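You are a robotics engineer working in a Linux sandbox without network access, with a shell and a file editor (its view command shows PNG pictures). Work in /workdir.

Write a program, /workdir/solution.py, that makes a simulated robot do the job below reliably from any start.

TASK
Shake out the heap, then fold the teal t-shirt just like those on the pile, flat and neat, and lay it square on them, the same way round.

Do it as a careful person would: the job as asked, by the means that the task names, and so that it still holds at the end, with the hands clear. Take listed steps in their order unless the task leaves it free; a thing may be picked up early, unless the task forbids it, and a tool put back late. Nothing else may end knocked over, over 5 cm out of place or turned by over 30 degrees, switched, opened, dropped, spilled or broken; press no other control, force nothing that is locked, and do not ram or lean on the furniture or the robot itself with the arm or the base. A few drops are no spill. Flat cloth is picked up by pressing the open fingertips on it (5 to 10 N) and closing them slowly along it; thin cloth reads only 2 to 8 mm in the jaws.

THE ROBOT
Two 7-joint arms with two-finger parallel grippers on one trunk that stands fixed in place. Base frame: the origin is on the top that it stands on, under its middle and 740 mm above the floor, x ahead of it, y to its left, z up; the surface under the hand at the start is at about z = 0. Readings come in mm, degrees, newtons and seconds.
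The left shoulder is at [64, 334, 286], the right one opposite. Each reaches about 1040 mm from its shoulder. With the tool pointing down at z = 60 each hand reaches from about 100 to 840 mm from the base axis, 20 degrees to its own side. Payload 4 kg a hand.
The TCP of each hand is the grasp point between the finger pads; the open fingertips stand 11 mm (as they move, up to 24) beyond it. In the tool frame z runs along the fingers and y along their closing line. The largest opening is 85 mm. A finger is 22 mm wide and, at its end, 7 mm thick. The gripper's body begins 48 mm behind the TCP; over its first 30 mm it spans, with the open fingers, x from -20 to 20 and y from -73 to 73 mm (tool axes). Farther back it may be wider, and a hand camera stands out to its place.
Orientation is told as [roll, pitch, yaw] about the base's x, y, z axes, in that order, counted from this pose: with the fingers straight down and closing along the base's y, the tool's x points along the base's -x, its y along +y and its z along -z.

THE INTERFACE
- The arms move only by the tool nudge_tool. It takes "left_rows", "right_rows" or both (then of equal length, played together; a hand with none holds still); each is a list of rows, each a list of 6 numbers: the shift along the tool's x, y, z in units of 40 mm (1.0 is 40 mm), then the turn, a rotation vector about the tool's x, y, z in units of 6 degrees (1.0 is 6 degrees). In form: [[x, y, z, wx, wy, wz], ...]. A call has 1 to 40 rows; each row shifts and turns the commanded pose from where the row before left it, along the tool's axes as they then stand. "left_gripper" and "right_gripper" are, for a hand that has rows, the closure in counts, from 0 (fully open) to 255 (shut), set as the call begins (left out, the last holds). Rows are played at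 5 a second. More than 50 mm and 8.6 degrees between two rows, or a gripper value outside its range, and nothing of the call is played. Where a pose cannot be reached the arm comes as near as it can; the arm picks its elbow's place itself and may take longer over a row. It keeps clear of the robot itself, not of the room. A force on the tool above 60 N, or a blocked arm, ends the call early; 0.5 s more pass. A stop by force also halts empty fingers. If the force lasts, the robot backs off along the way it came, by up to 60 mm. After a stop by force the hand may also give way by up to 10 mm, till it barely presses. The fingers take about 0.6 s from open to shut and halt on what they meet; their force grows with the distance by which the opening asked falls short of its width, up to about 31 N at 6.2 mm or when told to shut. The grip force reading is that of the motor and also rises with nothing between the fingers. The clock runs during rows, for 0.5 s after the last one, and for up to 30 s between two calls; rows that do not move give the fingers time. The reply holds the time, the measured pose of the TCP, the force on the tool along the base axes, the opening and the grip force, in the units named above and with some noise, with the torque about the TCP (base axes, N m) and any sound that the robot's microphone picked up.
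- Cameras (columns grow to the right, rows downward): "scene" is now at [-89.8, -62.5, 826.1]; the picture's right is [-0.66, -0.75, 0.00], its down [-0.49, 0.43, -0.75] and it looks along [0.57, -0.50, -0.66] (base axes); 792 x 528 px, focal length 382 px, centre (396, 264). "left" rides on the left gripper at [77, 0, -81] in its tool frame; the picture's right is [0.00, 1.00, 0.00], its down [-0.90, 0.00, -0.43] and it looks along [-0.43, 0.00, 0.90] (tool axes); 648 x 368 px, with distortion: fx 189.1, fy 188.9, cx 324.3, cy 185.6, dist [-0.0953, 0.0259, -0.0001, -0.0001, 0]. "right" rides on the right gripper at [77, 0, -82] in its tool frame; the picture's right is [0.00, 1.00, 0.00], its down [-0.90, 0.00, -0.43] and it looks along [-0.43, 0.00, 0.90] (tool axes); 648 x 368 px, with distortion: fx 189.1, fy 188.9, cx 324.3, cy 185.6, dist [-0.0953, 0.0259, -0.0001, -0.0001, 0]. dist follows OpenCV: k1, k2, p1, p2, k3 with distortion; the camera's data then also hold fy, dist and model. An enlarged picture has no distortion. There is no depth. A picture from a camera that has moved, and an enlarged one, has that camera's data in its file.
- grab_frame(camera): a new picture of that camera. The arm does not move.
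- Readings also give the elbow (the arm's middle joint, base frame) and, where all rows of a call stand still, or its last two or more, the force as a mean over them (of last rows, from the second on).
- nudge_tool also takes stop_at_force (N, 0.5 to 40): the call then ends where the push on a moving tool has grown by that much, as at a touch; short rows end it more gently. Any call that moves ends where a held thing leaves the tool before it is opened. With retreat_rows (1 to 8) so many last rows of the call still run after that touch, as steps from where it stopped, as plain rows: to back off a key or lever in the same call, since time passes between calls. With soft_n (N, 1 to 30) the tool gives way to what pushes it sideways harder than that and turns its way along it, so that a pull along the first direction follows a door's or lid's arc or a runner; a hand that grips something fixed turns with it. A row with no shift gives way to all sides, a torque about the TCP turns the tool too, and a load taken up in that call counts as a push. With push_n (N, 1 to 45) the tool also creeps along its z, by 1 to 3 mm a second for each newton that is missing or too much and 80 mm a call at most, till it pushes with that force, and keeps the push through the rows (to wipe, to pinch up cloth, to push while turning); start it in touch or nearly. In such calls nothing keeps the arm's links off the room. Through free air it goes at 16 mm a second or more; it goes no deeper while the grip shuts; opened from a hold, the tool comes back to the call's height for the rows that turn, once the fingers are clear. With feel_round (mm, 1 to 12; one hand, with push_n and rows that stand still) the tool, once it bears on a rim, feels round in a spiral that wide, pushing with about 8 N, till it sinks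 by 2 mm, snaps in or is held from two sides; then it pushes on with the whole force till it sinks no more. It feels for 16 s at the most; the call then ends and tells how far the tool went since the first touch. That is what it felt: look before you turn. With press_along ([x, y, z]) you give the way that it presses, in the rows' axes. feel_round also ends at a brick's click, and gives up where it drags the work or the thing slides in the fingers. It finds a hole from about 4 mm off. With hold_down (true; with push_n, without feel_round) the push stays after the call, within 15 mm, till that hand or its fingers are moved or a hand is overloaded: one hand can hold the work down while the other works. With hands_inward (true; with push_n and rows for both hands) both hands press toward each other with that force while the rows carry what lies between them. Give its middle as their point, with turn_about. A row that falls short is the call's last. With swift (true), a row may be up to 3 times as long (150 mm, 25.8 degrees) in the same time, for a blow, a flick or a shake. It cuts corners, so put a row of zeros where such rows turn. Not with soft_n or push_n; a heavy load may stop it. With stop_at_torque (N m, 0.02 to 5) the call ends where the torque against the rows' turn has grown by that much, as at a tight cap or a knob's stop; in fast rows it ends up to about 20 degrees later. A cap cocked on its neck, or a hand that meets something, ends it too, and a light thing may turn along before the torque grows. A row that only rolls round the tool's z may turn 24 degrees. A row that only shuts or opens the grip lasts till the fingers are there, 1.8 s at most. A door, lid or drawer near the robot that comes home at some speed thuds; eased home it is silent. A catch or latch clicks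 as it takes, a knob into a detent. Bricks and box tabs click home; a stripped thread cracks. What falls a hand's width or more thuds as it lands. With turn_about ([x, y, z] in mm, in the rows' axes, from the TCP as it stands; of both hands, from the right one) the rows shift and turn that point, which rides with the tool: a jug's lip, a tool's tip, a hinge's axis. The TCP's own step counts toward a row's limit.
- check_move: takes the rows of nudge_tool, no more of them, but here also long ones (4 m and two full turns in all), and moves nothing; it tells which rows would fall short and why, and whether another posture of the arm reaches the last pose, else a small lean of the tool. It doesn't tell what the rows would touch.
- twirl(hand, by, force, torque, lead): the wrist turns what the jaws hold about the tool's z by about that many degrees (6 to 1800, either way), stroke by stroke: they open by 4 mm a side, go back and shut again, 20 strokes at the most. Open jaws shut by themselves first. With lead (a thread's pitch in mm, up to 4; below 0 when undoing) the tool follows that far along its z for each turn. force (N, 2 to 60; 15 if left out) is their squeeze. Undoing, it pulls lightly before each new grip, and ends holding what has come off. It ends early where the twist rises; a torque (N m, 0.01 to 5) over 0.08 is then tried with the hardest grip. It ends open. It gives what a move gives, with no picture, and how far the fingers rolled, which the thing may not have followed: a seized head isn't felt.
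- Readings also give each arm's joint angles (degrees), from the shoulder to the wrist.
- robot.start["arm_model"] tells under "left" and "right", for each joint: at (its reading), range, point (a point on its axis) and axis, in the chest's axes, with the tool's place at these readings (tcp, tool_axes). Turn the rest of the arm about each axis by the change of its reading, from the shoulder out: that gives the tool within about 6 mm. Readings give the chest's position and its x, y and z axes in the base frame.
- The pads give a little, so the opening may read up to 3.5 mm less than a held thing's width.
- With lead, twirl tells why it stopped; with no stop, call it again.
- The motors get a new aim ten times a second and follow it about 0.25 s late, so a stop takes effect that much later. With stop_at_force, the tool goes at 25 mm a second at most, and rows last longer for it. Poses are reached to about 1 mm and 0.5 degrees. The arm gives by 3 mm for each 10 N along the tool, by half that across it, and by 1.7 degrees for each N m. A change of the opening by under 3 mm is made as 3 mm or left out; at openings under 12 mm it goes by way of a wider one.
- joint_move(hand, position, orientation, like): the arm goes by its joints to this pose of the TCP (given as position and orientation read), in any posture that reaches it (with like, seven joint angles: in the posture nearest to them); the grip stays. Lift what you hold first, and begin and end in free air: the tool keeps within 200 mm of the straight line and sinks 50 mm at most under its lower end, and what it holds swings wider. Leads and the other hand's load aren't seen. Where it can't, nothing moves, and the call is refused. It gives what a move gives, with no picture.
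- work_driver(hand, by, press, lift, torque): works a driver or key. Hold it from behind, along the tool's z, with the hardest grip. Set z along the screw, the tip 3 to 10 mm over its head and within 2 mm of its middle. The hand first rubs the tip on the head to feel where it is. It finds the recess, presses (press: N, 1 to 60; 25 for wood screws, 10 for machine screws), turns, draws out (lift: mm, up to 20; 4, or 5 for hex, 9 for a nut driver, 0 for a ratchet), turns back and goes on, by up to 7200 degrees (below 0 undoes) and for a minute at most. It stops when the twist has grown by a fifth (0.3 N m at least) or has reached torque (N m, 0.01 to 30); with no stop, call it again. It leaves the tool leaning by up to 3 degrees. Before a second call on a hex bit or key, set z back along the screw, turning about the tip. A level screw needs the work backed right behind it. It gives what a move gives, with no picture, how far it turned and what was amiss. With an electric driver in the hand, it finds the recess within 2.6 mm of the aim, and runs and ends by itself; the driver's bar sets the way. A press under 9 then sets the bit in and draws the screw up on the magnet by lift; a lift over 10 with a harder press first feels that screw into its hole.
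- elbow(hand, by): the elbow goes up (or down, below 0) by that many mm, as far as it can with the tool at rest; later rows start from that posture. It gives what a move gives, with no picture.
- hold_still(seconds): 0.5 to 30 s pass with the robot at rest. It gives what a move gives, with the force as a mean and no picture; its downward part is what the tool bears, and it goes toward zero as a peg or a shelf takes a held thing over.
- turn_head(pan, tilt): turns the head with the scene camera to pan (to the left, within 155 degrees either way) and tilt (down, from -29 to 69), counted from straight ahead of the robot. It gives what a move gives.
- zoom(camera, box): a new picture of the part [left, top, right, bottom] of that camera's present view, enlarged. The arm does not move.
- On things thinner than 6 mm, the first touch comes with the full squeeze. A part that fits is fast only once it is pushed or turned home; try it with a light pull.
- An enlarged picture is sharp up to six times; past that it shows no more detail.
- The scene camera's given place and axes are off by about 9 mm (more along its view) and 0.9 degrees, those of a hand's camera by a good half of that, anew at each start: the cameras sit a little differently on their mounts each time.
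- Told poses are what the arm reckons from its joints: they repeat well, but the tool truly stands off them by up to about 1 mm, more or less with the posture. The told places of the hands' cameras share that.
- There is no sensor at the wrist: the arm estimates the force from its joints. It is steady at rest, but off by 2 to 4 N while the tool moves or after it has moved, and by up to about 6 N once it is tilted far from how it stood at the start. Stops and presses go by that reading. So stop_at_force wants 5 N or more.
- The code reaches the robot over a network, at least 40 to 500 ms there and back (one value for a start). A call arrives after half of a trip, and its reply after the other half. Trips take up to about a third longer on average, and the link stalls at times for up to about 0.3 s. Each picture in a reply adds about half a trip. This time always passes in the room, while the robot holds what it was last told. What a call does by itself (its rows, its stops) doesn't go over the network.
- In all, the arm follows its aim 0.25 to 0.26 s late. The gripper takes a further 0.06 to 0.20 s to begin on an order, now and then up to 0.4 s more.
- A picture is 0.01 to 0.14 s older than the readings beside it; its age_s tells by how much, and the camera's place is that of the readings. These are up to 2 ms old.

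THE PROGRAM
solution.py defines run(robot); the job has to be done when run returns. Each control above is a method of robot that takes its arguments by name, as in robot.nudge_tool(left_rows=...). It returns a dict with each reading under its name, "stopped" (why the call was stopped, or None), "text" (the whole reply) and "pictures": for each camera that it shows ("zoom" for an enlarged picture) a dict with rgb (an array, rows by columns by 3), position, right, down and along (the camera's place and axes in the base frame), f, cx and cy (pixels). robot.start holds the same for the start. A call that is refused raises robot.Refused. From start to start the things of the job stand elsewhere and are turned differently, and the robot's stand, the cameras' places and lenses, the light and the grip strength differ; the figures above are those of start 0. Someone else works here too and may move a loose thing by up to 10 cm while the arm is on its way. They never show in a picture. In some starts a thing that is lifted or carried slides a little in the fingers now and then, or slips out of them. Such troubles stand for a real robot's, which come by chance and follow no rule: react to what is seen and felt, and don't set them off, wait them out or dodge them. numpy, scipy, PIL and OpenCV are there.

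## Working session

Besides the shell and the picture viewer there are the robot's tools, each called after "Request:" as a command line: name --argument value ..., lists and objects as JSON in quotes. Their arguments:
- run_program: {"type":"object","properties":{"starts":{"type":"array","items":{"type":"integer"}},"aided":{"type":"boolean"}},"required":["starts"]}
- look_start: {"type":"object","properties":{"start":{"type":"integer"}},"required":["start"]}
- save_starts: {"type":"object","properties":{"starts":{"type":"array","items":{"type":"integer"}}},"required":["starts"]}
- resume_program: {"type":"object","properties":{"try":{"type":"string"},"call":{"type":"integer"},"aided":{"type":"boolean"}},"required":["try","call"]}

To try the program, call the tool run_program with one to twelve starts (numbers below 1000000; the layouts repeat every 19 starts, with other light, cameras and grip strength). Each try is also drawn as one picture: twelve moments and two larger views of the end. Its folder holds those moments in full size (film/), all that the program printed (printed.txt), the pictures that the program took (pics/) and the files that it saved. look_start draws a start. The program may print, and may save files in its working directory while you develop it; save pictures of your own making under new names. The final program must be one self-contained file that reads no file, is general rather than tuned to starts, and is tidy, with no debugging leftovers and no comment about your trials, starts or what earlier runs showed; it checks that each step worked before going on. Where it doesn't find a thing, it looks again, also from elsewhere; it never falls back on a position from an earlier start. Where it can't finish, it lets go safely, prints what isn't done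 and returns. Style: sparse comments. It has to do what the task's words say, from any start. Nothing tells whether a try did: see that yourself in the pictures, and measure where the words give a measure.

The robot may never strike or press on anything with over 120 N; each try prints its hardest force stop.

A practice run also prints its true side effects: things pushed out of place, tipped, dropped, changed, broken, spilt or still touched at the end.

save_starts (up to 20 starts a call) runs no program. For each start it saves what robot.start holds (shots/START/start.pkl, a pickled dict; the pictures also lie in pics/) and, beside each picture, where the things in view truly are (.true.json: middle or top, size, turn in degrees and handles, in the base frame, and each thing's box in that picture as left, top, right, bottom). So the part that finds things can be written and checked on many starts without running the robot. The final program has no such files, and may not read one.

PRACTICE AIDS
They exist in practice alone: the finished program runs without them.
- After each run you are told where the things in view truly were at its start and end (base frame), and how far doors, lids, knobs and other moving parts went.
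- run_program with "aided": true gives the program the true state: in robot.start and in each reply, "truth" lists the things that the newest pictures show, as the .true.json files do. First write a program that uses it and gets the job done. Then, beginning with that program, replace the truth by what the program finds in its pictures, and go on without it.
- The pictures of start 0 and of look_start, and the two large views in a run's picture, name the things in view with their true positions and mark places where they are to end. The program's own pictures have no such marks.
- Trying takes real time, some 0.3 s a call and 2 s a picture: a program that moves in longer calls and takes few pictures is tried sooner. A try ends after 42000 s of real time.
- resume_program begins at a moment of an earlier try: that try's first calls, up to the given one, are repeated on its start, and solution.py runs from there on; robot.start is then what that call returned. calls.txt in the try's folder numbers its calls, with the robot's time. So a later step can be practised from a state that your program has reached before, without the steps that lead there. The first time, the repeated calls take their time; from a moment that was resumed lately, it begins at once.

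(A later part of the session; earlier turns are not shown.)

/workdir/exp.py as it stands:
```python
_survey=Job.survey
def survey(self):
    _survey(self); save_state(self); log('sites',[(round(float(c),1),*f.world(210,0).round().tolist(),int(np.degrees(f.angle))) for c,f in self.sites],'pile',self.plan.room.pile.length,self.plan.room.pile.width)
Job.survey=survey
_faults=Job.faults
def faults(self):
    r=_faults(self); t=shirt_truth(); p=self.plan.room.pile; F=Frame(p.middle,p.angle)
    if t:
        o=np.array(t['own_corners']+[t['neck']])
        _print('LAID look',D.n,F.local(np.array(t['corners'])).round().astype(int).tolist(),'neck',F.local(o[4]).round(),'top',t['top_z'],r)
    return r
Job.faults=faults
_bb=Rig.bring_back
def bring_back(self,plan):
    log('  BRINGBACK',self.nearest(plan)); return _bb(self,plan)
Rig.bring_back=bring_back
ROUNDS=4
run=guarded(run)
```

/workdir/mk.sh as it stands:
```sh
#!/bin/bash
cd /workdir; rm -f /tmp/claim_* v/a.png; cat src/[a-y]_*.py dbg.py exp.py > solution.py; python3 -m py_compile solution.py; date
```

```bash
cd /workdir && cat dbg.py lg.sh seq.sh rd.py fm.py; cat src/f_shape.py
```

```text
import pickle, time, sys, os, traceback
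np.set_printoptions(precision=1,suppress=True,linewidth=170)
T0=time.time()
_LOG=open('log.txt','w')
_print=print
def log(*a): _print('%5.0f'%(time.time()-T0),*a,file=_LOG,flush=True)
class D: truth=None; n=0; calls=0
def shirt_truth():
    t=[t for t in D.truth or [] if t['name']=='teal t-shirt']
    return t[0] if t else None
_call=Rig.call
def call(self,name,**a):
    D.calls+=1
    try: r=_call(self,name,**a)
    except self.robot.Refused as e:
        log('  refused',name,str(e)[:200]); raise
    if r.get('truth'): D.truth=r['truth']
    if r.get('stopped'): log('  stopped',D.calls,name,r['stopped'])
    for l in str(r.get('text','')).split('\n'):
        if 'leant' in l: log('  LEANT',D.calls,l[:200])
    return r
Rig.call=call
_play=Rig.play
def play(self,poses,jaws=None,**o):
    ok=_play(self,poses,jaws,**o)
    if not ok: log('  short',D.calls,[(h,(self.pose(h)[0]-poses[h][0][-1]).round()) for h in poses],[(h,self.now[h+'_position'],self.now[h+'_joint angles'],self.now[h+'_contact_force'],'free %.0f'%self.plan.clearance(h,self.balls(h))) for h in poses],'gap %.0f'%gap_between(self.balls('left'),self.balls('right')))
    return ok
Rig.play=play
_perform=Rig.perform
def perform(self,plan,*a,**o):
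    log(' perform at call',D.calls,'t %.0f'%self.now['time_s'],'cost %.1f'%plan.cost,*['%s %s>%s a%s'%(h[0],s.tips[1].round(),s.tips[-3].round(),np.degrees(s.angles[1]-(s.keys[1].yaw,0,0)).round()) for h,s in plan.items()])
    pickle.dump({h:dict(tips=s.tips,angles=s.angles,way=s.way) for h,s in plan.items()},open('plan%03d.pkl'%D.calls,'wb'))
    ok=_perform(self,plan,*a,**o); log(' done',ok,'call',D.calls,'t %.0f'%self.now['time_s']); return ok
Rig.perform=perform
_jaws=Rig.jaws
def jaws(self,hands,opening,**o):
    before=[self.now[h+'_opening'] for h in hands]; F=[self.now[h+'_contact_force'][2] for h in hands]
    ok=_jaws(self,hands,opening,**o); log('  jaws',opening,before,'>',[self.now[h+'_opening'] for h in hands],'Fz',F,[self.now[h+'_contact_force'][2] for h in hands]); return ok
Rig.jaws=jaws
_travel=Rig.travel
def travel(self,hand,goal):
    ok=_travel(self,hand,goal); off=np.degrees(np.abs(self.joints(hand)-goal).max())
    if not ok or off>8: log('  travel',hand,ok,'off %.0f'%off,np.degrees(self.joints(hand)).round(),np.degrees(goal).round())
    return ok
Rig.travel=travel
_look=Job.look
def look(self,points,z,pile=False,hands=HANDS):
    s=_look(self,points,z,pile,hands); D.n+=1
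    t=shirt_truth()
    log('look',D.n,'call',D.calls,s.view.camera,'mid',s.middle,'area %.0f ink %.0f blind %.2f'%(s.area,s.inked,s.blind.mean()),'eye',s.view.frame()[0].round(), '' if not t else 'top %s open %s'%(t.get('top_z'),t.get('lies_open')))
    pic=dict(s.view.picture); pic['rgb']=np.array(pic['rgb'])
    pickle.dump(dict(pic=pic,cam=s.view.camera,mounts=dict(self.mounts),balls=s.view.balls,wood=self.wood[s.view.camera],z=z,mid=s.middle,pile=pile,truth=D.truth,call=D.calls,
                     room=room_data(self.plan.room)),open('look%02d.pkl'%D.n,'wb'))
    return s
Job.look=look
def room_data(r):
    p=r.pile
    return (r.middle,r.axes,r.half,r.walls),p and (p.origin,float(p.angle),p.length,p.width,p.height)
def save_state(job):
    pickle.dump(dict(room=room_data(job.plan.room),mounts=job.mounts,wood=job.wood,sites=[(c,s.origin,float(s.angle)) for c,s in job.sites],arm_model=job.rig.robot.start['arm_model']),open('state.pkl','wb'))
def resumed(robot,folder):
    S=pickle.load(open('/workdir/runs/'+folder+'/state.pkl','rb'))
    robot.start=dict(robot.hold_still(seconds=0.5),arm_model=S['arm_model'])
    job=Job(robot); job.plan.room=Room(*S['room'][0]); job.plan.room.pile=Stack(*S['room'][1]); job.mounts.update(S['mounts']); job.wood=S['wood']
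    job.sites=[(c,Frame(o,a)) for c,o,a in S["sites"]]; save_state(job); job.size=np.array([job.plan.room.pile.length+2,job.plan.room.pile.width+8])
    return job
def variant():
    for i in range(100):
        try: os.close(os.open('/tmp/claim_%d'%i,os.O_CREAT|os.O_EXCL)); log('variant',i); return i
        except FileExistsError: pass
def guarded(f):
    def run(robot):
        try: f(robot)
        except Exception: log(traceback.format_exc()); _print('ERR',traceback.format_exc()[-300:])
    return run
def snap(job,point,name,r=330):
    v=np.asarray(point,float)-np.array([-100,0,826.])
    job.rig.call('turn_head',pan=float(np.degrees(bearing(v))),tilt=float(np.clip(np.degrees(np.arctan2(-v[2],norm(v[:2]))),-29,69)))
    px=int(382*r/norm(v))
    pic=job.rig.call('zoom',camera='scene',box=[396-px,max(264-px,0),396+px,min(264+px,528)])['pictures']['zoom']
    cv2.imwrite('snap_%s.png'%name,np.array(pic['rgb'])[:,:,::-1])

def traced(cls,name):
    f=getattr(cls,name)
    def g(self,*a,**k):
        log('>',name,*[np.round(x) if isinstance(x,(np.ndarray,list)) else x for x in a if name!='trail' and isinstance(x,(np.ndarray,list,bool,int,float))]); t=time.time()
        r=f(self,*a,**k)
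        if r is False: log('<',name,'False %.0fs'%(time.time()-t))
        return r
    setattr(cls,name,g)
for n in ('foldable','trail','stretch','hang','turn_in','fold_sides','fold_hem','put_on_pile','take_back','free_sleeve'): traced(Job,n)
_pat=Pattern.__init__
def pat(self,sight):
    _pat(self,sight); log(' pattern match %.2f untidy %.1f flaw %.0f collar %.0f sides %.0f %.0f up %s'%(self.match,self.untidiness(),self.flaw(),self.flaw(lambda u,v:u>400),self.flaw(lambda u,v:v>120),self.flaw(lambda u,v:v<-120),self.face_up),self.frame.world(210,0).round(),np.degrees(self.frame.angle).round())
Pattern.__init__=pat

def old_look(job,folder,k):
    L=pickle.load(open('/workdir/runs/%s/look%02d.pkl'%(folder,k),'rb'))
    s=Sight(View(L['pic'],L['cam'],L['mounts'],L['balls']),L['wood'],job.plan.room,L['mid'],L['z'],L['mid'] if L['pile'] else None)
    s.truth=[t for t in L['truth'] if t['name']=='teal t-shirt']
    return s
def at_packet(robot,folder,k):
    job=resumed(robot,folder); job.plan.room.pile=as_stack(old_look(job,folder,k+1),PILE_HEIGHT); job.find_pile=lambda:None
    job.sight=s=old_look(job,folder,k); t=s.truth[0]
    return job,as_stack(s,35,bearing(np.array(t['neck'])-t['centre']))
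def hang_report(job,name,pic=True):
    rig=job.rig; a,b=rig.tip('left'),rig.tip('right'); mid=(a+b)/2
    snap(job,mid-min(110,mid[2]-40)*UP,name,190); t=shirt_truth()
    if not t: return
    F=Frame(mid[:2],bearing(a-b)-np.pi/2); o=np.array(t['own_corners']+[t['neck']])
    _print(name,'z%.0f'%mid[2],'hem,sleeves,neck (u v dz)',np.c_[F.local(o),o[:,2]-mid[2]].round().astype(int).tolist(),'gap %.0f'%norm(o[0]-o[1]),'open',[rig.now[h+'_opening'] for h in HANDS])
#!/bin/bash
for d in "$@"; do echo "== $d"; sed 's/np.float64//g;s/array//g' $d/log.txt | cut -c1-260; done
#!/bin/bash
for d in "$@"; do echo "== ${d#runs/} $(grep -m1 ' P ' $d/log.txt | tr -d "',{}" | sed 's/ *[0-9]* P//;s/ ok.*//' | cut -c1-170)"
grep -E "try edge|> (trail|stretch|turn_in|fold_hem|put_on|take_back|free_sleeve)|pattern|done False|< [^f]|< fold|stopped|short|LEANT|refused|SPOILT|FAULTS|LOST|BRINGBACK" $d/log.txt | sed -E 's/^ *[0-9]+ +//; s/pattern match ([0-9.]+) untidy ([0-9.]+).*up (.).*/[m\1 u\2 \3]/; s/try edge (-?[0-9]) flip (.).*/e\1\2/; s/^> ([a-z_]+).*/\1/; s/^(short|stopped|refused|LEANT).*/\1!/; s/^< ([a-z_]+) False.*/x/; s/done False.*/FAIL/' | tr '\n' ' '; echo; done
# pictures of the folding rounds: spread shirt, strip, packet, result
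from offl import *
import sys,re
ims=[]
def crop(d,n,a,r,txt):
    s=loadlook('%s/look%02d.pkl'%(d,n)); F=Frame(s.middle,np.radians(a)) if s.z<50 else Frame(s.room.pile.middle,s.room.pile.angle)
    g=Grid((0,0),r,r/125.001); xy=F.world(g.xy[...,0],g.xy[...,1]); uv=s.view.project(at(xy,s.z)).astype('f4')
    im=show(cv2.remap(s.view.rgb,uv[...,0],uv[...,1],cv2.INTER_LINEAR)*min(2.2,95/np.median(s.rgb[s.mask].mean(-1))))[:250,:250].copy()
    if s.truth:
        for c in s.truth['own_corners']: cv2.circle(im,tuple(pix(g,F.local(np.array(c))).tolist()),2,(0,0,255),-1)
    cv2.putText(im,'%s/%d %s'%(d[-3:],n,txt),(3,14),0,0.45,(0,255,255),1); return im
for d in sys.argv[1:]:
    row=[]
    for l in open(d+'/log.txt'):
        m=re.match(r' *\d+ look (\d+)',l)
        if m: n=int(m[1])
        if ' pattern ' in l: a=float(l.split()[-1]); pn=n
        if '> fold_sides' in l: row=[(pn,280,'')]
        if ' strip ' in l: row.append((n,230,''))
        if ' packet ' in l: row=row[:2]+[(n,150,'')]
        if ' final ' in l: row.append((n,150,''))
        if ('SPOILT' in l or 'FAULTS' in l) and len(row)>2:
            r=[crop(d,k,a,*x) for k,*x in row]; ims+=r+[r[0]*0]*(4-len(r)); row=[]
tile(ims,8)
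from offl import *
import sys
ims=[]
for d in sys.argv[1:]:
    fs=sorted(glob.glob(d+'/look*.pkl'),key=lambda f:int(f.split('look')[1][:-4]))
    for f in [f for f in fs if pickle.load(open(f,'rb'))['z']>50]:
        s=loadlook(f); p=s.room.pile; F=Frame(p.middle,p.angle); t=s.truth
        g=Grid((0,0),150,1.0); xy=F.world(g.xy[...,0],g.xy[...,1]); uv=s.view.project(at(xy,s.z)).astype('f4')
        im=show(cv2.remap(s.view.rgb,uv[...,0],uv[...,1],cv2.INTER_LINEAR)*min(2.2,95/np.median(s.rgb[s.mask].mean(-1))))
        cv2.polylines(im,[pix(g,np.array([[1,1],[1,-1],[-1,-1],[-1,1]])*(p.length/2,p.width/2))],True,(0,255,255),1)
        if t:
            for c in t['own_corners']+[t['neck']]: cv2.circle(im,tuple(pix(g,F.local(np.array(c))).tolist()),3,(0,0,255),-1)
            for c in t['corners']: cv2.circle(im,tuple(pix(g,F.local(np.array(c))).tolist()),3,(255,255,255),-1)
        cv2.putText(im,d.split('start')[1]+' '+f.split('look')[1][:-4],(3,14),0,0.5,(0,255,255),1); ims.append(im)
tile(ims,5)


def disc(radius):
    n = 2 * int(radius) + 1
    return cv2.getStructuringElement(cv2.MORPH_ELLIPSE, (n, n))


def pile_cover(pile, view, grid, z):
    """The cells that the pile covers or hides in a view's plane at height z."""
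    eye = view.frame()[0]
    corners = pile.world(np.array([8, 8, -pile.length - 8, -pile.length - 8]), np.array([1, -1, -1, 1]) * (pile.width / 2 + 8))
    points = np.vstack([eye[:2] + (corners - eye[:2]) * (eye[2] - z) / (eye[2] - h) for h in (0, pile.height)])
    hull = cv2.convexHull(grid.index(points)[:, ::-1].round().astype(np.int32))
    return cv2.fillConvexPoly(np.zeros((grid.n, grid.n), np.uint8), hull, 1) > 0


class Sight:
    """A teal thing as it shows from above, on a plane at height z: the largest, or the one nearest to a point."""

    def __init__(self, view, wood, room, middle, z, near=None, reach=440, cell=2.0):
        self.view, self.z = view, z
        self.grid = grid = Grid(middle, reach, cell)
        self.rgb, seen = view.top(grid, z)
        tint = tints(self.rgb)
        free = room.inside(grid.xy) > -30
        covered = pile_cover(room.pile, view, grid, z) if room.pile and near is None else np.zeros_like(free)
        teal = cv2.morphologyEx((is_teal(tint, wood) & free & ~covered).astype(np.uint8), cv2.MORPH_OPEN, disc(1))
        if teal.sum() * cell ** 2 < 5000:
            raise LookupError
        teal = cv2.dilate(teal, disc(5 / cell)) & (tint - wood > (0.35, 0.5)).all(-1) & ~covered
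        light = self.rgb.mean(-1)
        around = cv2.morphologyEx(teal, cv2.MORPH_CLOSE, disc(40 / cell)) > 0
        pale = around & seen & ~covered & (tint[..., 1] - wood[1] > 0.3) & (light > 1.6 * np.median(light[teal > 0]))
        cloth = cv2.morphologyEx(teal | pale, cv2.MORPH_CLOSE, disc(2))
        _, labels, stats, centres = cv2.connectedComponentsWithStats(cloth)
        areas = stats[1:, cv2.CC_STAT_AREA] * cell ** 2
        merit = areas if near is None else -norm(centres[1:, ::-1] - grid.index(near)) - 1e4 * (areas < 5000)
        self.mask = ndimage.binary_fill_holes(labels == 1 + merit.argmax())
        self.ink = pale & self.mask
        self.unknown = ~self.mask & (covered | (~seen & ~is_wood(tint, wood)))
        self.depth = grid.depth(self.mask)
        self.outline = grid.outline(self.mask)
        self.area, self.inked = self.mask.sum() * cell ** 2, self.ink.sum() * cell ** 2
        self.middle = grid.xy[self.mask].mean(0)
        self.blind = grid.read(cv2.dilate(self.unknown.astype(np.float32), disc(3)), self.outline) > 0.5

    def inset(self, xy):
        return self.grid.read(self.depth, xy)

    def tips(self, radius=36, blunt=0.44):
        """Points that stick out of the outline: place, way into the cloth, and share of cloth around them."""
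        k = disc(radius / self.grid.cell).astype(np.float32)
        sums = [self.grid.read(cv2.filter2D(self.mask * w.astype(np.float32), -1, k / k.sum()), self.outline)
                for w in (np.ones_like(self.depth), self.grid.xy[..., 0], self.grid.xy[..., 1])]
        share, inward = sums[0], unit(np.stack(sums[1:], -1) / sums[0][:, None] - self.outline)
        lowest = ndimage.minimum_filter1d(share, int(radius / self.grid.cell) + 1, mode="wrap")
        return [(self.outline[i], inward[i], share[i]) for i in np.flatnonzero((share == lowest) & (share < blunt) & ~self.blind)]

    def corners(self, frame, side):
        """The outermost points of the hem and of the sleeve on one side, each with a place to pinch it (as u, v)."""
        local, found = frame.local(self.outline), []
        for direction, low, high in (((-0.7, side), -60, 130), ((0.3, side), 220, 440)):
            i = (local @ unit(direction) - 3 * np.abs(local[:, 0] - local[:, 0].clip(low, high))).argmax()
            cloth = self.grid.xy[self.mask & (norm(self.grid.xy - self.outline[i]) < 40)]
            found.append((local[i], local[i] + 19 * unit(frame.local(cloth.mean(0)) - local[i])))
        return found

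    def grip(self, point, inward, inset):
        """The first place on a line through point that lies by inset within the cloth."""
        line = point + np.arange(-20, 60)[:, None] * inward
        return line[(self.inset(line) >= inset).argmax()]

    def fit(self, frame, points, scales=(30, 9)):
        """The frame near the given one in which the points (u, v) lie on the outline."""
        x = np.r_[frame.world(230, 0), frame.angle]
        for scale in scales:
            x = optimize.least_squares(lambda x: self.inset(Frame(x[:2], x[2]).moved(-230).world(*points.T)), x,
                                       loss="arctan", f_scale=scale, x_scale=(1, 1, 0.005), max_nfev=30).x
        return Frame(x[:2], x[2]).moved(-230)

    def slant(self, angle):
        """How far the lines of the print are turned from a direction."""
        dx, dy = np.gradient(cv2.GaussianBlur(self.ink.astype(np.float32), (0, 0), 1.5))
        return wrap(np.angle(((dx + 1j * dy) ** 4).sum()) - 4 * angle) / 4

    def side(self, frame, side, low, high):
        """How far the outline lies out from the frame's middle line on one side, between u = low and high."""
        u, v = frame.local(self.outline).T
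        there = (u > low) & (u < high) & (v * side > 0)
        return np.median(v[there] * side) if there.any() else 0.0


def as_stack(sight, height, angle=None):
    """The seen thing as a folded shirt; without an angle, its print is taken to lie away from the collar."""
    (x, y), (a, b), turn = cv2.minAreaRect(sight.outline.astype(np.float32))
    middle, turn = np.array([x, y]), np.radians(turn)
    if angle is None:
        angle = bearing(middle - sight.grid.xy[sight.ink].mean(0)) if sight.inked > 300 else turn + np.pi / 2 * (b > a)
    angle = turn + np.pi / 2 * np.round(wrap(angle - turn) / (np.pi / 2))
    for last in (False, False, True):
        u, v = Frame(middle, angle).local(sight.outline).T
        lines = np.array([np.polyfit(u[side], v[side], 1) for side in ((np.abs(u) < 0.7 * u.max()) & (v * s > 0) for s in (1, -1))])
        angle += 0 if last else np.arctan(lines[:, 0].mean())
    fold, collar = np.median(u[(np.abs(v) < 0.7 * v.max()) & (u < 0)]), np.percentile(u, 99)
    stack = Stack(Frame(middle, angle).world(collar, lines[:, 1].mean()), angle, collar - fold, lines[0, 1] - lines[1, 1], height)
    stack.misfit, stack.stray = np.abs(stack.distance(sight.outline)).mean(), stack.distance(sight.outline).max()
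    stack.inked, stack.ink = sight.inked, Frame(stack.middle, angle).local(sight.grid.xy[sight.ink]).sum(0) / max(sight.ink.sum(), 1)
    return stack


class Pattern:
    """The spread shirt's outline, laid where it agrees best with what is seen (u from the hem to the collar)."""

    EDGE = dense(mirrored(OUTLINE), 6.0)
    INWARD = -left_of(unit(np.gradient(EDGE, axis=0)))

    def __init__(self, sight):
        self.frame = sight.fit(self.rough(sight), self.EDGE, [9])
        points = self.frame.world(*self.EDGE.T)
        unseen = sight.blind[norm(points[:, None] - sight.outline).argmin(1)] & (sight.grid.read(sight.unknown.astype(np.float32), points) > 0.5)
        self.off = sight.inset(points) * ~unseen
        self.match = (np.abs(self.off) < 9).mean()
        self.face_up = (self.frame.local(sight.grid.xy[sight.ink])[:, 0] < 250).sum() * sight.grid.cell ** 2 > 250

    def rough(self, sight):
        grid, small, found = Grid(sight.middle, 440, 6.0), Grid((0, 0), 300, 6.0), []
        depth = sight.inset(grid.xy)
        rim = np.stack(np.gradient(depth, grid.cell), -1) * np.exp(-0.5 * (depth / 7) ** 2)[..., None]
        image = np.dstack([rim, depth > 0]).astype(np.float32)
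        for angle in np.radians(np.arange(0, 360, 4)):
            frame, kernel = Frame((0, 0), angle).moved(-230), np.zeros((small.n, small.n, 3), np.float32)
            cells = small.index(frame.world(*self.EDGE.T)).round().astype(np.int32)
            kernel[..., 2] = 0.15 * cv2.fillPoly(np.zeros((small.n, small.n), np.uint8), [cells[:, ::-1].copy()], 1)
            np.add.at(kernel, (*cells.T, slice(2)), Frame((0, 0), angle).world(*self.INWARD.T))
            score = cv2.matchTemplate(image, kernel, cv2.TM_CCORR)
            i = np.unravel_index(score.argmax(), score.shape)
            found.append((score[i], Frame(grid.xy[i] + 300, angle).moved(-230)))
        return max(found, key=lambda f: f[0])[1]

    def flaw(self, where=lambda u, v: u >= 0):
        """How far the seen outline is off the pattern at most."""
        return np.abs(self.off[where(*self.EDGE.T)]).max()

    def untidiness(self, patience=0):
        """The worst flaw as a share of what is bearable there; corners and sleeves get folded away."""
        u, v = np.abs(self.EDGE.T)
        bearable = np.select([u > 395, (u < 3) & (v < 110), u < 60, u < 230], [12, 18, 38, 22], 62) + 0.7 * patience
        return np.abs(self.off / bearable).max()

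    def tucked(self, side):
        return self.flaw(lambda u, v: (u > 230) & (v * side > 120)) > 38
```

```bash
cd /workdir && ./mk.sh
```

```text
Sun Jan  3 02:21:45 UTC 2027
```

Request:
run_program --starts '[228,229,232,233,234,236,237,239,241,242,244,230]' --aided true

```text
start 228: the program ran to its end; ended at 387 s after 164 calls; force stops 0; side effects: none; picture: runs/041_start228/film.png
truly, at the start (base frame, mm): teal t-shirt middle [621.0, -432.0, 32.0], its own corners (two of the hem, then the upper outer ends) [[693.0, -397.0, 1.0], [628.0, -431.0, 1.0], [540.0, -357.0, 1.0], [700.0, -482.0, 1.0]], the middle of its top edge [535.0, -440.0, 5.0], 20% lying open; folded teal t-shirt middle [420.0, 11.0, 31.0], turned 159.0 degrees; folded teal t-shirt middle [419.0, 2.0, 10.0], turned 157.0 degrees
truly, at the end (base frame, mm): teal t-shirt middle [431.0, 32.0, 61.0], its own corners (two of the hem, then the upper outer ends) [[481.0, -62.0, 45.0], [387.0, -18.0, 56.0], [435.0, -8.0, 75.0], [448.0, -9.0, 63.0]], the middle of its top edge [397.0, -64.0, 43.0], 25% lying open; folded teal t-shirt middle [420.0, 11.0, 31.0], turned 159.0 degrees; folded teal t-shirt middle [419.0, 2.0, 10.0], turned 157.0 degrees
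LAID look 14 [[-99, 82], [-116, -80], [84, -84], [84, 79]] neck [83.  7.] top 91.0 []
The shirt lies folded on the pile.

start 229: the program ran to its end; ended at 2355 s after 860 calls; force stops 0; side effects: none; picture: runs/041_start229/film.png
truly, at the start (base frame, mm): teal t-shirt middle [365.0, -442.0, 32.0], its own corners (two of the hem, then the upper outer ends) [[415.0, -381.0, 1.0], [371.0, -439.0, 1.0], [259.0, -408.0, 1.0], [457.0, -455.0, 1.0]], the middle of its top edge [289.0, -486.0, 5.0], 20% lying open; folded teal t-shirt middle [207.0, -36.0, 31.0], turned 134.0 degrees; folded teal t-shirt middle [201.0, -44.0, 10.0], turned 131.0 degrees
truly, at the end (base frame, mm): teal t-shirt middle [412.0, -295.0, 4.0], its own corners (two of the hem, then the upper outer ends) [[222.0, -485.0, 2.0], [160.0, -181.0, 10.0], [450.0, -55.0, 5.0], [536.0, -460.0, 1.0]], the middle of its top edge [599.0, -259.0, 2.0], 93% lying open; folded teal t-shirt middle [207.0, -38.0, 31.0], turned 134.0 degrees; folded teal t-shirt middle [201.0, -46.0, 10.0], turned 131.0 degrees
LAID look 25 [[-113, 79], [-115, -82], [109, -80], [96, 84]] neck [108.  -6.] top 80.0 ['it is larger than those on the pile']
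Not done: a side is out of reach

start 232: the program ran to its end; ended at 1250 s after 494 calls; force stops 0; side effects: none; picture: runs/041_start232/film.png
truly, at the start (base frame, mm): teal t-shirt middle [133.0, -587.0, 32.0], its own corners (two of the hem, then the upper outer ends) [[211.0, -570.0, 1.0], [140.0, -588.0, 1.0], [72.0, -494.0, 1.0], [197.0, -655.0, 1.0]], the middle of its top edge [47.0, -574.0, 5.0], 21% lying open; folded teal t-shirt middle [392.0, -25.0, 31.0], turned 59.0 degrees; folded teal t-shirt middle [384.0, -28.0, 10.0], turned 56.0 degrees
truly, at the end (base frame, mm): teal t-shirt middle [353.0, 342.0, 9.0], its own corners (two of the hem, then the upper outer ends) [[568.0, 363.0, 26.0], [573.0, 364.0, 14.0], [246.0, 384.0, 17.0], [255.0, 332.0, 20.0]], the middle of its top edge [157.0, 352.0, 2.0], 43% lying open
Not done: a side did not fold straight

start 233: the program ran to its end; ended at 2198 s after 841 calls; force stops 0; side effects: none; picture: runs/041_start233/film.png
truly, at the start (base frame, mm): teal t-shirt middle [196.0, -38.0, 32.0], its own corners (two of the hem, then the upper outer ends) [[188.0, 41.0, 1.0], [198.0, -31.0, 1.0], [96.0, -88.0, 1.0], [271.0, 18.0, 1.0]], the middle of its top edge [173.0, -122.0, 5.0], 21% lying open
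truly, at the end (base frame, mm): teal t-shirt middle [-399.0, -73.0, 5.0], its own corners (two of the hem, then the upper outer ends) [[-149.0, -23.0, 2.0], [-196.0, -164.0, 18.0], [-507.0, -54.0, 17.0], [-454.0, 150.0, 3.0]], the middle of its top edge [-602.0, -64.0, 2.0], 72% lying open; folded teal t-shirt middle [-177.0, 236.0, 31.0], turned 175.0 degrees
LAID look 17 [[-105, -77], [73, -107], [107, 78], [-106, 83]] neck [103.  -0.] top 84.0 ['it is larger than those on the pile', 'something sticks out']
LAID look 27 [[-120, 81], [-109, -79], [94, -45], [90, 91]] neck [86. -4.] top 87.0 ['it is not square on the pile']
Not done: a side did not fold straight

start 234: the program ran to its end; ended at 441 s after 165 calls; force stops 0; side effects: none; picture: runs/041_start234/film.png
truly, at the start (base frame, mm): teal t-shirt middle [523.0, -577.0, 32.0], its own corners (two of the hem, then the upper outer ends) [[561.0, -508.0, 1.0], [529.0, -573.0, 1.0], [413.0, -563.0, 1.0], [616.0, -573.0, 1.0]], the middle of its top edge [457.0, -634.0, 5.0], 20% lying open; folded teal t-shirt middle [246.0, 3.0, 31.0], turned 124.0 degrees; folded teal t-shirt middle [238.0, -2.0, 10.0], turned 122.0 degrees
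truly, at the end (base frame, mm): teal t-shirt middle [268.0, 9.0, 60.0], its own corners (two of the hem, then the upper outer ends) [[223.0, -78.0, 49.0], [197.0, -35.0, 64.0], [256.0, -39.0, 75.0], [208.0, 15.0, 70.0]], the middle of its top edge [175.0, -37.0, 45.0], 24% lying open; folded teal t-shirt middle [246.0, 3.0, 31.0], turned 124.0 degrees; folded teal t-shirt middle [238.0, -2.0, 10.0], turned 122.0 degrees
LAID look 14 [[-100, -87], [115, -57], [82, 82], [-101, 84]] neck [ 89. -11.] top 88.0 []
The shirt lies folded on the pile.

start 236: the program ran to its end; ended at 528 s after 205 calls; force stops 0; side effects: none; picture: runs/041_start236/film.png
truly, at the start (base frame, mm): teal t-shirt middle [308.0, -54.0, 32.0], its own corners (two of the hem, then the upper outer ends) [[270.0, 16.0, 1.0], [307.0, -47.0, 1.0], [236.0, -139.0, 1.0], [355.0, 26.0, 1.0]], the middle of its top edge [320.0, -141.0, 5.0], 20% lying open
truly, at the end (base frame, mm): teal t-shirt middle [-154.0, 209.0, 59.0], its own corners (two of the hem, then the upper outer ends) [[-171.0, 142.0, 46.0], [-181.0, 158.0, 48.0], [-148.0, 150.0, 61.0], [-218.0, 181.0, 49.0]], the middle of its top edge [-206.0, 101.0, 43.0], 27% lying open; folded teal t-shirt middle [-174.0, 194.0, 31.0], turned 159.0 degrees
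LAID look 14 [[-117, -77], [88, -73], [91, 90], [-114, 91]] neck [97. -5.] top 87.0 []
The shirt lies folded on the pile.

start 237: the program ran to its end; ended at 1988 s after 757 calls; force stops 0; side effects: none; picture: runs/041_start237/film.png
truly, at the start (base frame, mm): teal t-shirt middle [211.0, -502.0, 32.0], its own corners (two of the hem, then the upper outer ends) [[286.0, -530.0, 1.0], [216.0, -507.0, 1.0], [209.0, -391.0, 1.0], [229.0, -594.0, 1.0]], the middle of its top edge [145.0, -445.0, 5.0], 21% lying open; folded teal t-shirt middle [366.0, -37.0, 31.0], turned 60.0 degrees; folded teal t-shirt middle [358.0, -40.0, 10.0], turned 58.0 degrees
truly, at the end (base frame, mm): teal t-shirt middle [383.0, -45.0, 58.0], its own corners (two of the hem, then the upper outer ends) [[328.0, -45.0, 46.0], [341.0, -17.0, 55.0], [354.0, 26.0, 44.0], [306.0, -34.0, 43.0]], the middle of its top edge [283.0, 17.0, 43.0], 26% lying open; folded teal t-shirt middle [366.0, -37.0, 31.0], turned 60.0 degrees; folded teal t-shirt middle [358.0, -40.0, 10.0], turned 58.0 degrees
LAID look 20 [[-108, -69], [97, -100], [87, 103], [-115, 58]] neck [106.   8.] top 84.0 ['it is larger than those on the pile', 'something sticks out']
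LAID look 36 [[-112, -79], [99, -96], [113, 81], [-104, 79]] neck [115.   4.] top 85.0 ['it is larger than those on the pile', 'something sticks out']
LAID look 53 [[-113, -82], [87, -84], [99, 79], [-110, 79]] neck [98. -4.] top 84.0 []
The shirt lies folded on the pile.

start 239: the program ran to its end; ended at 508 s after 208 calls; force stops 0; side effects: none; picture: runs/041_start239/film.png
truly, at the start (base frame, mm): teal t-shirt middle [499.0, -453.0, 32.0], its own corners (two of the hem, then the upper outer ends) [[535.0, -382.0, 1.0], [504.0, -448.0, 1.0], [388.0, -443.0, 1.0], [592.0, -445.0, 1.0]], the middle of its top edge [435.0, -512.0, 5.0], 20% lying open; folded teal t-shirt middle [255.0, -22.0, 31.0], turned 114.0 degrees; folded teal t-shirt middle [250.0, -31.0, 10.0], turned 112.0 degrees
truly, at the end (base frame, mm): teal t-shirt middle [273.0, -17.0, 59.0], its own corners (two of the hem, then the upper outer ends) [[217.0, -97.0, 43.0], [196.0, -29.0, 51.0], [251.0, -60.0, 68.0], [203.0, 5.0, 63.0]], the middle of its top edge [159.0, -52.0, 43.0], 26% lying open; folded teal t-shirt middle [255.0, -22.0, 31.0], turned 114.0 degrees; folded teal t-shirt middle [250.0, -31.0, 10.0], turned 112.0 degrees
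LAID look 16 [[-102, -81], [111, -63], [95, 86], [-112, 78]] neck [102. -14.] top 82.0 []
The shirt lies folded on the pile.

start 241: the program ran to its end; ended at 479 s after 177 calls; force stops 0; side effects: none; picture: runs/041_start241/film.png
truly, at the start (base frame, mm): teal t-shirt middle [609.0, -431.0, 32.0], its own corners (two of the hem, then the upper outer ends) [[656.0, -367.0, 1.0], [615.0, -427.0, 1.0], [502.0, -401.0, 1.0], [702.0, -440.0, 1.0]], the middle of its top edge [535.0, -477.0, 5.0], 20% lying open; folded teal t-shirt middle [395.0, -3.0, 31.0], turned 131.0 degrees; folded teal t-shirt middle [387.0, -9.0, 10.0], turned 128.0 degrees
truly, at the end (base frame, mm): teal t-shirt middle [408.0, 8.0, 60.0], its own corners (two of the hem, then the upper outer ends) [[389.0, -76.0, 58.0], [333.0, 2.0, 51.0], [389.0, -35.0, 75.0], [380.0, -24.0, 59.0]], the middle of its top edge [310.0, -62.0, 43.0], 28% lying open; folded teal t-shirt middle [395.0, -3.0, 31.0], turned 131.0 degrees; folded teal t-shirt middle [387.0, -9.0, 10.0], turned 128.0 degrees
LAID look 15 [[-114, -81], [103, -86], [98, 88], [-100, 85]] neck [106. -10.] top 86.0 []
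The shirt lies folded on the pile.

start 242: the program ran to its end; ended at 1904 s after 725 calls; force stops 0; side effects: none; picture: runs/041_start242/film.png
truly, at the start (base frame, mm): teal t-shirt middle [359.0, -60.0, 32.0], its own corners (two of the hem, then the upper outer ends) [[349.0, 19.0, 1.0], [361.0, -53.0, 1.0], [261.0, -113.0, 1.0], [432.0, -1.0, 1.0]], the middle of its top edge [338.0, -144.0, 5.0], 21% lying open
truly, at the end (base frame, mm): teal t-shirt middle [-183.0, 202.0, 58.0], its own corners (two of the hem, then the upper outer ends) [[-152.0, 146.0, 52.0], [-230.0, 126.0, 56.0], [-189.0, 167.0, 64.0], [-224.0, 154.0, 66.0]], the middle of its top edge [-164.0, 86.0, 43.0], 27% lying open
LAID look 22 [[-114, 85], [-110, -79], [106, -87], [110, 87]] neck [112.   0.] top 83.0 ['it is larger than those on the pile']
LAID look 47 [[-112, 82], [-107, -74], [92, -98], [98, 89]] neck [102.   0.] top 81.0 ['something sticks out']
Not done: something sticks out

start 244: the program ran to its end; ended at 1394 s after 538 calls; force stops 0; side effects: none; picture: runs/041_start244/film.png
truly, at the start (base frame, mm): teal t-shirt middle [379.0, -56.0, 32.0], its own corners (two of the hem, then the upper outer ends) [[382.0, 23.0, 1.0], [382.0, -50.0, 1.0], [275.0, -93.0, 1.0], [460.0, -10.0, 1.0]], the middle of its top edge [346.0, -137.0, 5.0], 20% lying open
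truly, at the end (base frame, mm): teal t-shirt middle [-194.0, 234.0, 58.0], its own corners (two of the hem, then the upper outer ends) [[-151.0, 165.0, 47.0], [-233.0, 180.0, 49.0], [-147.0, 195.0, 63.0], [-238.0, 181.0, 52.0]], the middle of its top edge [-164.0, 111.0, 42.0], 27% lying open
LAID look 13 [[-104, 84], [-109, -80], [64, -99], [103, 82]] neck [99. -7.] top 85.0 ['something sticks out']
LAID look 27 [[-110, 82], [-105, -90], [88, -90], [108, 86]] neck [109.  -1.] top 82.0 ['something sticks out', 'its front is not smooth']
LAID look 40 [[-104, 82], [-110, -70], [102, -95], [119, 70]] neck [116.   2.] top 81.0 []
The shirt lies folded on the pile.

start 230: the program ran to its end; ended at 1026 s after 390 calls; force stops 0; side effects: none; picture: runs/041_start230/film.png
truly, at the start (base frame, mm): teal t-shirt middle [146.0, -190.0, 32.0], its own corners (two of the hem, then the upper outer ends) [[225.0, -204.0, 1.0], [152.0, -194.0, 1.0], [124.0, -82.0, 1.0], [181.0, -277.0, 1.0]], the middle of its top edge [71.0, -146.0, 5.0], 20% lying open
truly, at the end (base frame, mm): teal t-shirt middle [357.0, 339.0, 60.0], its own corners (two of the hem, then the upper outer ends) [[291.0, 296.0, 44.0], [277.0, 347.0, 60.0], [331.0, 332.0, 65.0], [306.0, 375.0, 71.0]], the middle of its top edge [250.0, 350.0, 55.0], 25% lying open; folded teal t-shirt middle [339.0, 342.0, 31.0], turned 99.0 degrees; folded teal t-shirt middle [327.0, 331.0, 10.0], turned 96.0 degrees
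LAID look 14 [[-111, 77], [-118, -80], [103, -79], [99, 77]] neck [ 98. -10.] top 85.0 ['it is larger than those on the pile']
LAID look 29 [[-113, 73], [-107, -84], [90, -72], [85, 72]] neck [ 87. -26.] top 92.0 []
The shirt lies folded on the pile.
```

```bash
cd /workdir && ./seq.sh runs/041_* | cut -c1-1500
```

```text
== 041_start228 
trail stretch trail stretch [m0.58 u9.8 T] e1T x e3T [m0.82 u0.8 F] free_sleeve x turn_in turn_in fold_hem put_on_pile FAULTS [] 
== 041_start229 
trail stretch [m0.50 u8.5 T] e-1T x e-1F [m0.90 u0.7 T] e1T [m0.98 u0.4 F] free_sleeve x e1F [m0.93 u0.5 F] free_sleeve turn_in turn_in fold_hem put_on_pile BRINGBACK 6 stopped! short! FAIL x SPOILT the shirt did not fold up neatly trail stretch trail stretch [m0.59 u10.8 F] e-1F [m0.58 u5.6 F] e3F [m0.90 u0.5 F] free_sleeve turn_in turn_in fold_hem put_on_pile FAULTS ['it is larger than those on the pile'] take_back trail trail stretch [m0.54 u11.0 F] e-1F [m0.54 u8.0 F] e3F [m0.97 u0.8 T] e1T x e-1T x e1F x e-1F x e2T x e3T [m0.61 u5.3 F] e2F [m0.79 u0.9 F] free_sleeve x short! BRINGBACK 8 FAIL stretch FAIL [m0.32 u11.3 F] trail stretch [m0.69 u9.2 F] e1F x e3F [m0.91 u0.5 F] free_sleeve x e1F x e-1F x e1T x e-1T x e2F x e3F [m0.88 u0.8 F] free_sleeve turn_in SPOILT a side is out of reach [m0.88 u0.8 F] e1F x e-1F x e1T x e-1T x e2F x e3F [m0.69 u2.3 F] e2F x e1F x e-1F x e2T x e1T x e-1T x e3F [m0.66 u4.5 F] e2F x e1F x e-1F x e2T x e1T x e-1T x stretch x trail stretch trail stretch x trail stretch [m0.49 u12.6 T] e2T short! BRINGBACK 1 FAIL [m0.48 u13.0 T] e2T short! BRINGBACK 1 FAIL [m0.37 u13.6 T] stretch refused! refused! refused! refused! refused! refused! refused! refused! refused! refused! [m0.52 u10.9 F] e1F short! BRINGBACK 1 FAIL stretch [m0.62 u10.4 F] e2F [m0.82 u0.8 T] e1T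 x e-1T x e1F x e-1F short! BRINGBACK 8 FAIL stretch FAIL [m0.33 u6.1 F] trail stretch [m0.52 u10.2 F] e3F [m0.92 u0.6 F] free_sleeve x e1F x e-1F x e1T x e-1T x e2F x e3F [m0.86 u0.7 F] free
== 041_start230 
trail [m0.43 u13.7 F] e3F [m0.67 u3.4 F] e2F [m0.79 u0.9 F] free_sleeve [m0.90 u0.8 F] free_sleeve [m0.95 u0.7 F] turn_in turn_in fold_hem put_on_pile FAULTS ['it is larger than those on the pile'] take_back trail trail [m0.37 u14.6 F] stretch [m0.48 u9.3 F] e-1F [m0.56 u7.8 T] e3T [m0.77 u1.1 F] e1F [m0.88 u1.2 F] e-1F [m0.86 u1.3 F] e3F [m0.85 u0.7 F] free_sleeve [m0.92 u0.5 F] free_sleeve turn_in turn_in fold_hem put_on_pile FAULTS [] 
== 041_start232 
trail stretch [m0.61 u9.9 F] e-1F x e3F [m0.97 u0.6 F] free_sleeve turn_in SPOILT a side did not fold straight [m0.63 u2.7 F] e-1F [m0.95 u0.5 F] free_sleeve turn_in turn_in SPOILT a side did not fold straight trail stretch trail stretch [m0.59 u6.6 T] e1T x e3T [m0.81 u1.1 F] e1F [m0.87 u0.9 F] free_sleeve x turn_in turn_in fold_hem refused! refused! refused! refused! refused! refused! refused! refused! refused! refused! FAIL x SPOILT the shirt did not fold up neatly trail stretch [m0.45 u10.1 F] e1F x e1T x trail stretch [m0.26 u10.7 T] trail stretch [m0.33 u11.0 T] trail stretch [m0.66 u9.1 F] e-1F [m0.64 u2.4 F] e3F [m0.87 u0.5 F] free_sleeve turn_in turn_in SPOILT a side did not fold straight 
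== 041_start233 
trail stretch [m0.63 u9.3 F] e2F [m0.81 u0.8 F] free_sleeve [m0.88 u1.0 F] free_sleeve [m0.90 u1.4 F] e-1F [m0.89 u1.4 F] e3F [m0.90 u0.5 F] turn_in FAIL x turn_in turn_in fold_hem put_on_pile FAULTS ['it is larger than those on the pile', 'something sticks out'] take_back trail trail stretch [m0.55 u7.0 F] e1F [m0.85 u0.9 F] free_sleeve turn_in turn_in fold_hem put_on_pile FAULTS ['it is not square on the pile'] take_back trail trail stretch trail stretch trail stretch [m0.31 u8.8 F] trail stretch trail stretch trail stretch trail BRINGBACK 5 short! stopped! short! FAIL stretch x trail stretch trail stretch [m0.29 u7.4 F] trail stretch [m0.29 u9.4 T] trail stretch [m0.45 u13.1 T] e2T [m0.47 u2.7 F] e2F [m0.60 u1.6 F] e1F SPOILT the shirt could not be spread out flat [m0.84 u1.2 F] e-1F [m0.73 u2.5 F] e3F [m0.86 u1.4 F] e1F [m0.95 u0.3 F] free_sleeve turn_in SPOILT a side did not fold straight 
== 041_start234 
trail stretch [m0.75 u9.7 T] e2T [m0.97 u0.6 F] free_sleeve turn_in SPOILT a side did not fold straight [m0.55 u6.0 F] e-1F [m1.00 u0.6 F] free_sleeve turn_in turn_in fold_hem put_on_pile FAULTS [] 
== 041_start236 
trail stretch [m0.64 u9.5 T] e1T [m0.49 u4.6 F] e3F [m0.86 u1.2 F] e1F [m0.89 u0.5 F] free_sleeve turn_in turn_in fold_hem put_on_pile FAULTS [] 
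== 041_start237 
trail stretch [m0.66 u8.8 T] e1T x e3T [m0.88 u0.8 F] free_sleeve [m0.94 u0.5 F] free_sleeve turn_in turn_in SPOILT a side did not fold straight trail [m0.38 u4.3 F] stretch [m0.46 u6.6 F] e3F [m0.86 u1.3 F] e-1F x e1F [m0.86 u1.3 F] e-1F [m0.89 u0.9 F] free_sleeve turn_in turn_in fold_hem put_on_pile FAULTS ['it is larger than those on the pile', 'something sticks out'] take_back trail trail stretch [m0.50 u10.5 F] e1F x e3F [m0.76 u0.8 T] e1T x e-1T x e1F [m0.91 u0.5 T] e-1T stopped! short! FAIL [m0.36 u8.3 F] stretch [m0.47 u9.6 F] e3F [m0.85 u1.2 F] e-1F x e1F [m0.87 u1.1 F] e-1F refused! [m0.90 u0.8 F] free_sleeve turn_in turn_in fold_hem put_on_pile FAULTS ['it is larger than those on the pile', 'something sticks out'] take_back trail trail stretch trail stretch [m0.36 u13.8 F] trail stretch [m0.62 u9.2 T] e1T x e3T [m0.76 u0.9 F] free_sleeve [m0.77 u1.2 F] e1F x e3F [m0.84 u0.7 F] free_sleeve x turn_in FAIL x turn_in turn_in fold_hem put_on_pile FAULTS [] 
== 041_start239 
trail stretch stopped! short! [m0.58 u10.2 F] e-1F [m0.75 u1.6 F] e3F [m0.73 u2.9 F] e2F [m0.85 u0.9 F] free_sleeve [m0.90 u0.8 F] free_sleeve [m0.99 u0.4 F] turn_in turn_in fold_hem put_on_pile FAULTS [] 
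== 041_start241 
trail stretch [m0.54 u9.4 T] e1T x e3T [m0.70 u3.8 F] e2F [m0.80 u1.0 F] e-1F x e1F x e-1T x e1T [m0.93 u0.9 T] e1T [m0.86 u0.6 F] free_sleeve turn_in turn_in fold_hem put_on_pile FAULTS [] 
== 041_start242 
trail x stretch x trail x stretch x trail x stretch x trail x stretch x trail x stretch x trail x stretch x trail x stretch x trail x stretch x trail x stretch x trail x stretch x trail x stretch x trail x stretch x trail x stretch x trail x stretch x trail refused! stretch [m0.69 u9.5 F] e2F [m0.79 u0.9 F] free_sleeve [m0.90 u0.9 F] free_sleeve [m0.94 u0.7 F] turn_in SPOILT a side did not fold straight [m0.63 u2.8 F] e-1F [m0.99 u0.3 F] free_sleeve turn_in turn_in fold_hem SPOILT the shirt did not fold up neatly trail stretch [m0.60 u5.8 F] e1F [m0.89 u0.7 F] free_sleeve turn_in turn_in fold_hem put_on_pile FAULTS ['it is larger than those on the pile'] take_back trail trail stretch [m0.30 u12.7 T] trail stretch trail stretch [m0.44 u9.1 T] e1T [m0.56 u3.6 F] e-1F [m0.66 u3.2 F] e2F [m0.63 u1.9 F] e2F [m0.67 u1.2 F] e1F [m0.74 u1.1 F] e3F [m0.74 u2.5 F] e2F [m0.83 u0.8 F] free_sleeve [m0.66 u1.6 F] e-1F [m0.70 u1.5 F] e3F [m0.70 u2.7 F] e2F [m0.81 u1.0 F] free_sleeve [m0.90 u0.7 F] turn_in turn_in fold_hem put_on_pile FAULTS ['something sticks out'] 
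== 041_start244 
trail x stretch x trail x stretch x trail x stretch x trail x stretch x trail x stretch x trail x stretch x trail x stretch x trail x stretch x trail x stretch x trail x stretch x trail x stretch x trail x stretch x trail x stretch x trail x stretch x trail x stretch x trail stretch [m0.59 u10.1 F] e2F [m0.85 u0.7 F] free_sleeve [m0.91 u0.5 F] free_sleeve turn_in turn_in fold_hem put_on_pile FAULTS ['something sticks out'] take_back trail trail BRINGBACK 5 FAIL stretch x trail BRINGBACK 5 short! stopped! short! FAIL stretch x trail stretch x trail stretch x trail stretch [m0.43 u11.5 F] e3F [m0.86 u0.6 F] free_sleeve turn_in turn_in fold_hem put_on_pile FAULTS ['something sticks out', 'its front is not smooth'] take_back trail trail [m0.36 u9.9 F] stretch [m0.38 u10.1 T] trail stretch [m0.60 u5.4 F] e2F [m0.52 u1.6 T] e1T [m0.94 u0.4 F] free_sleeve turn_in turn_in fold_hem put_on_pile FAULTS [] 
```

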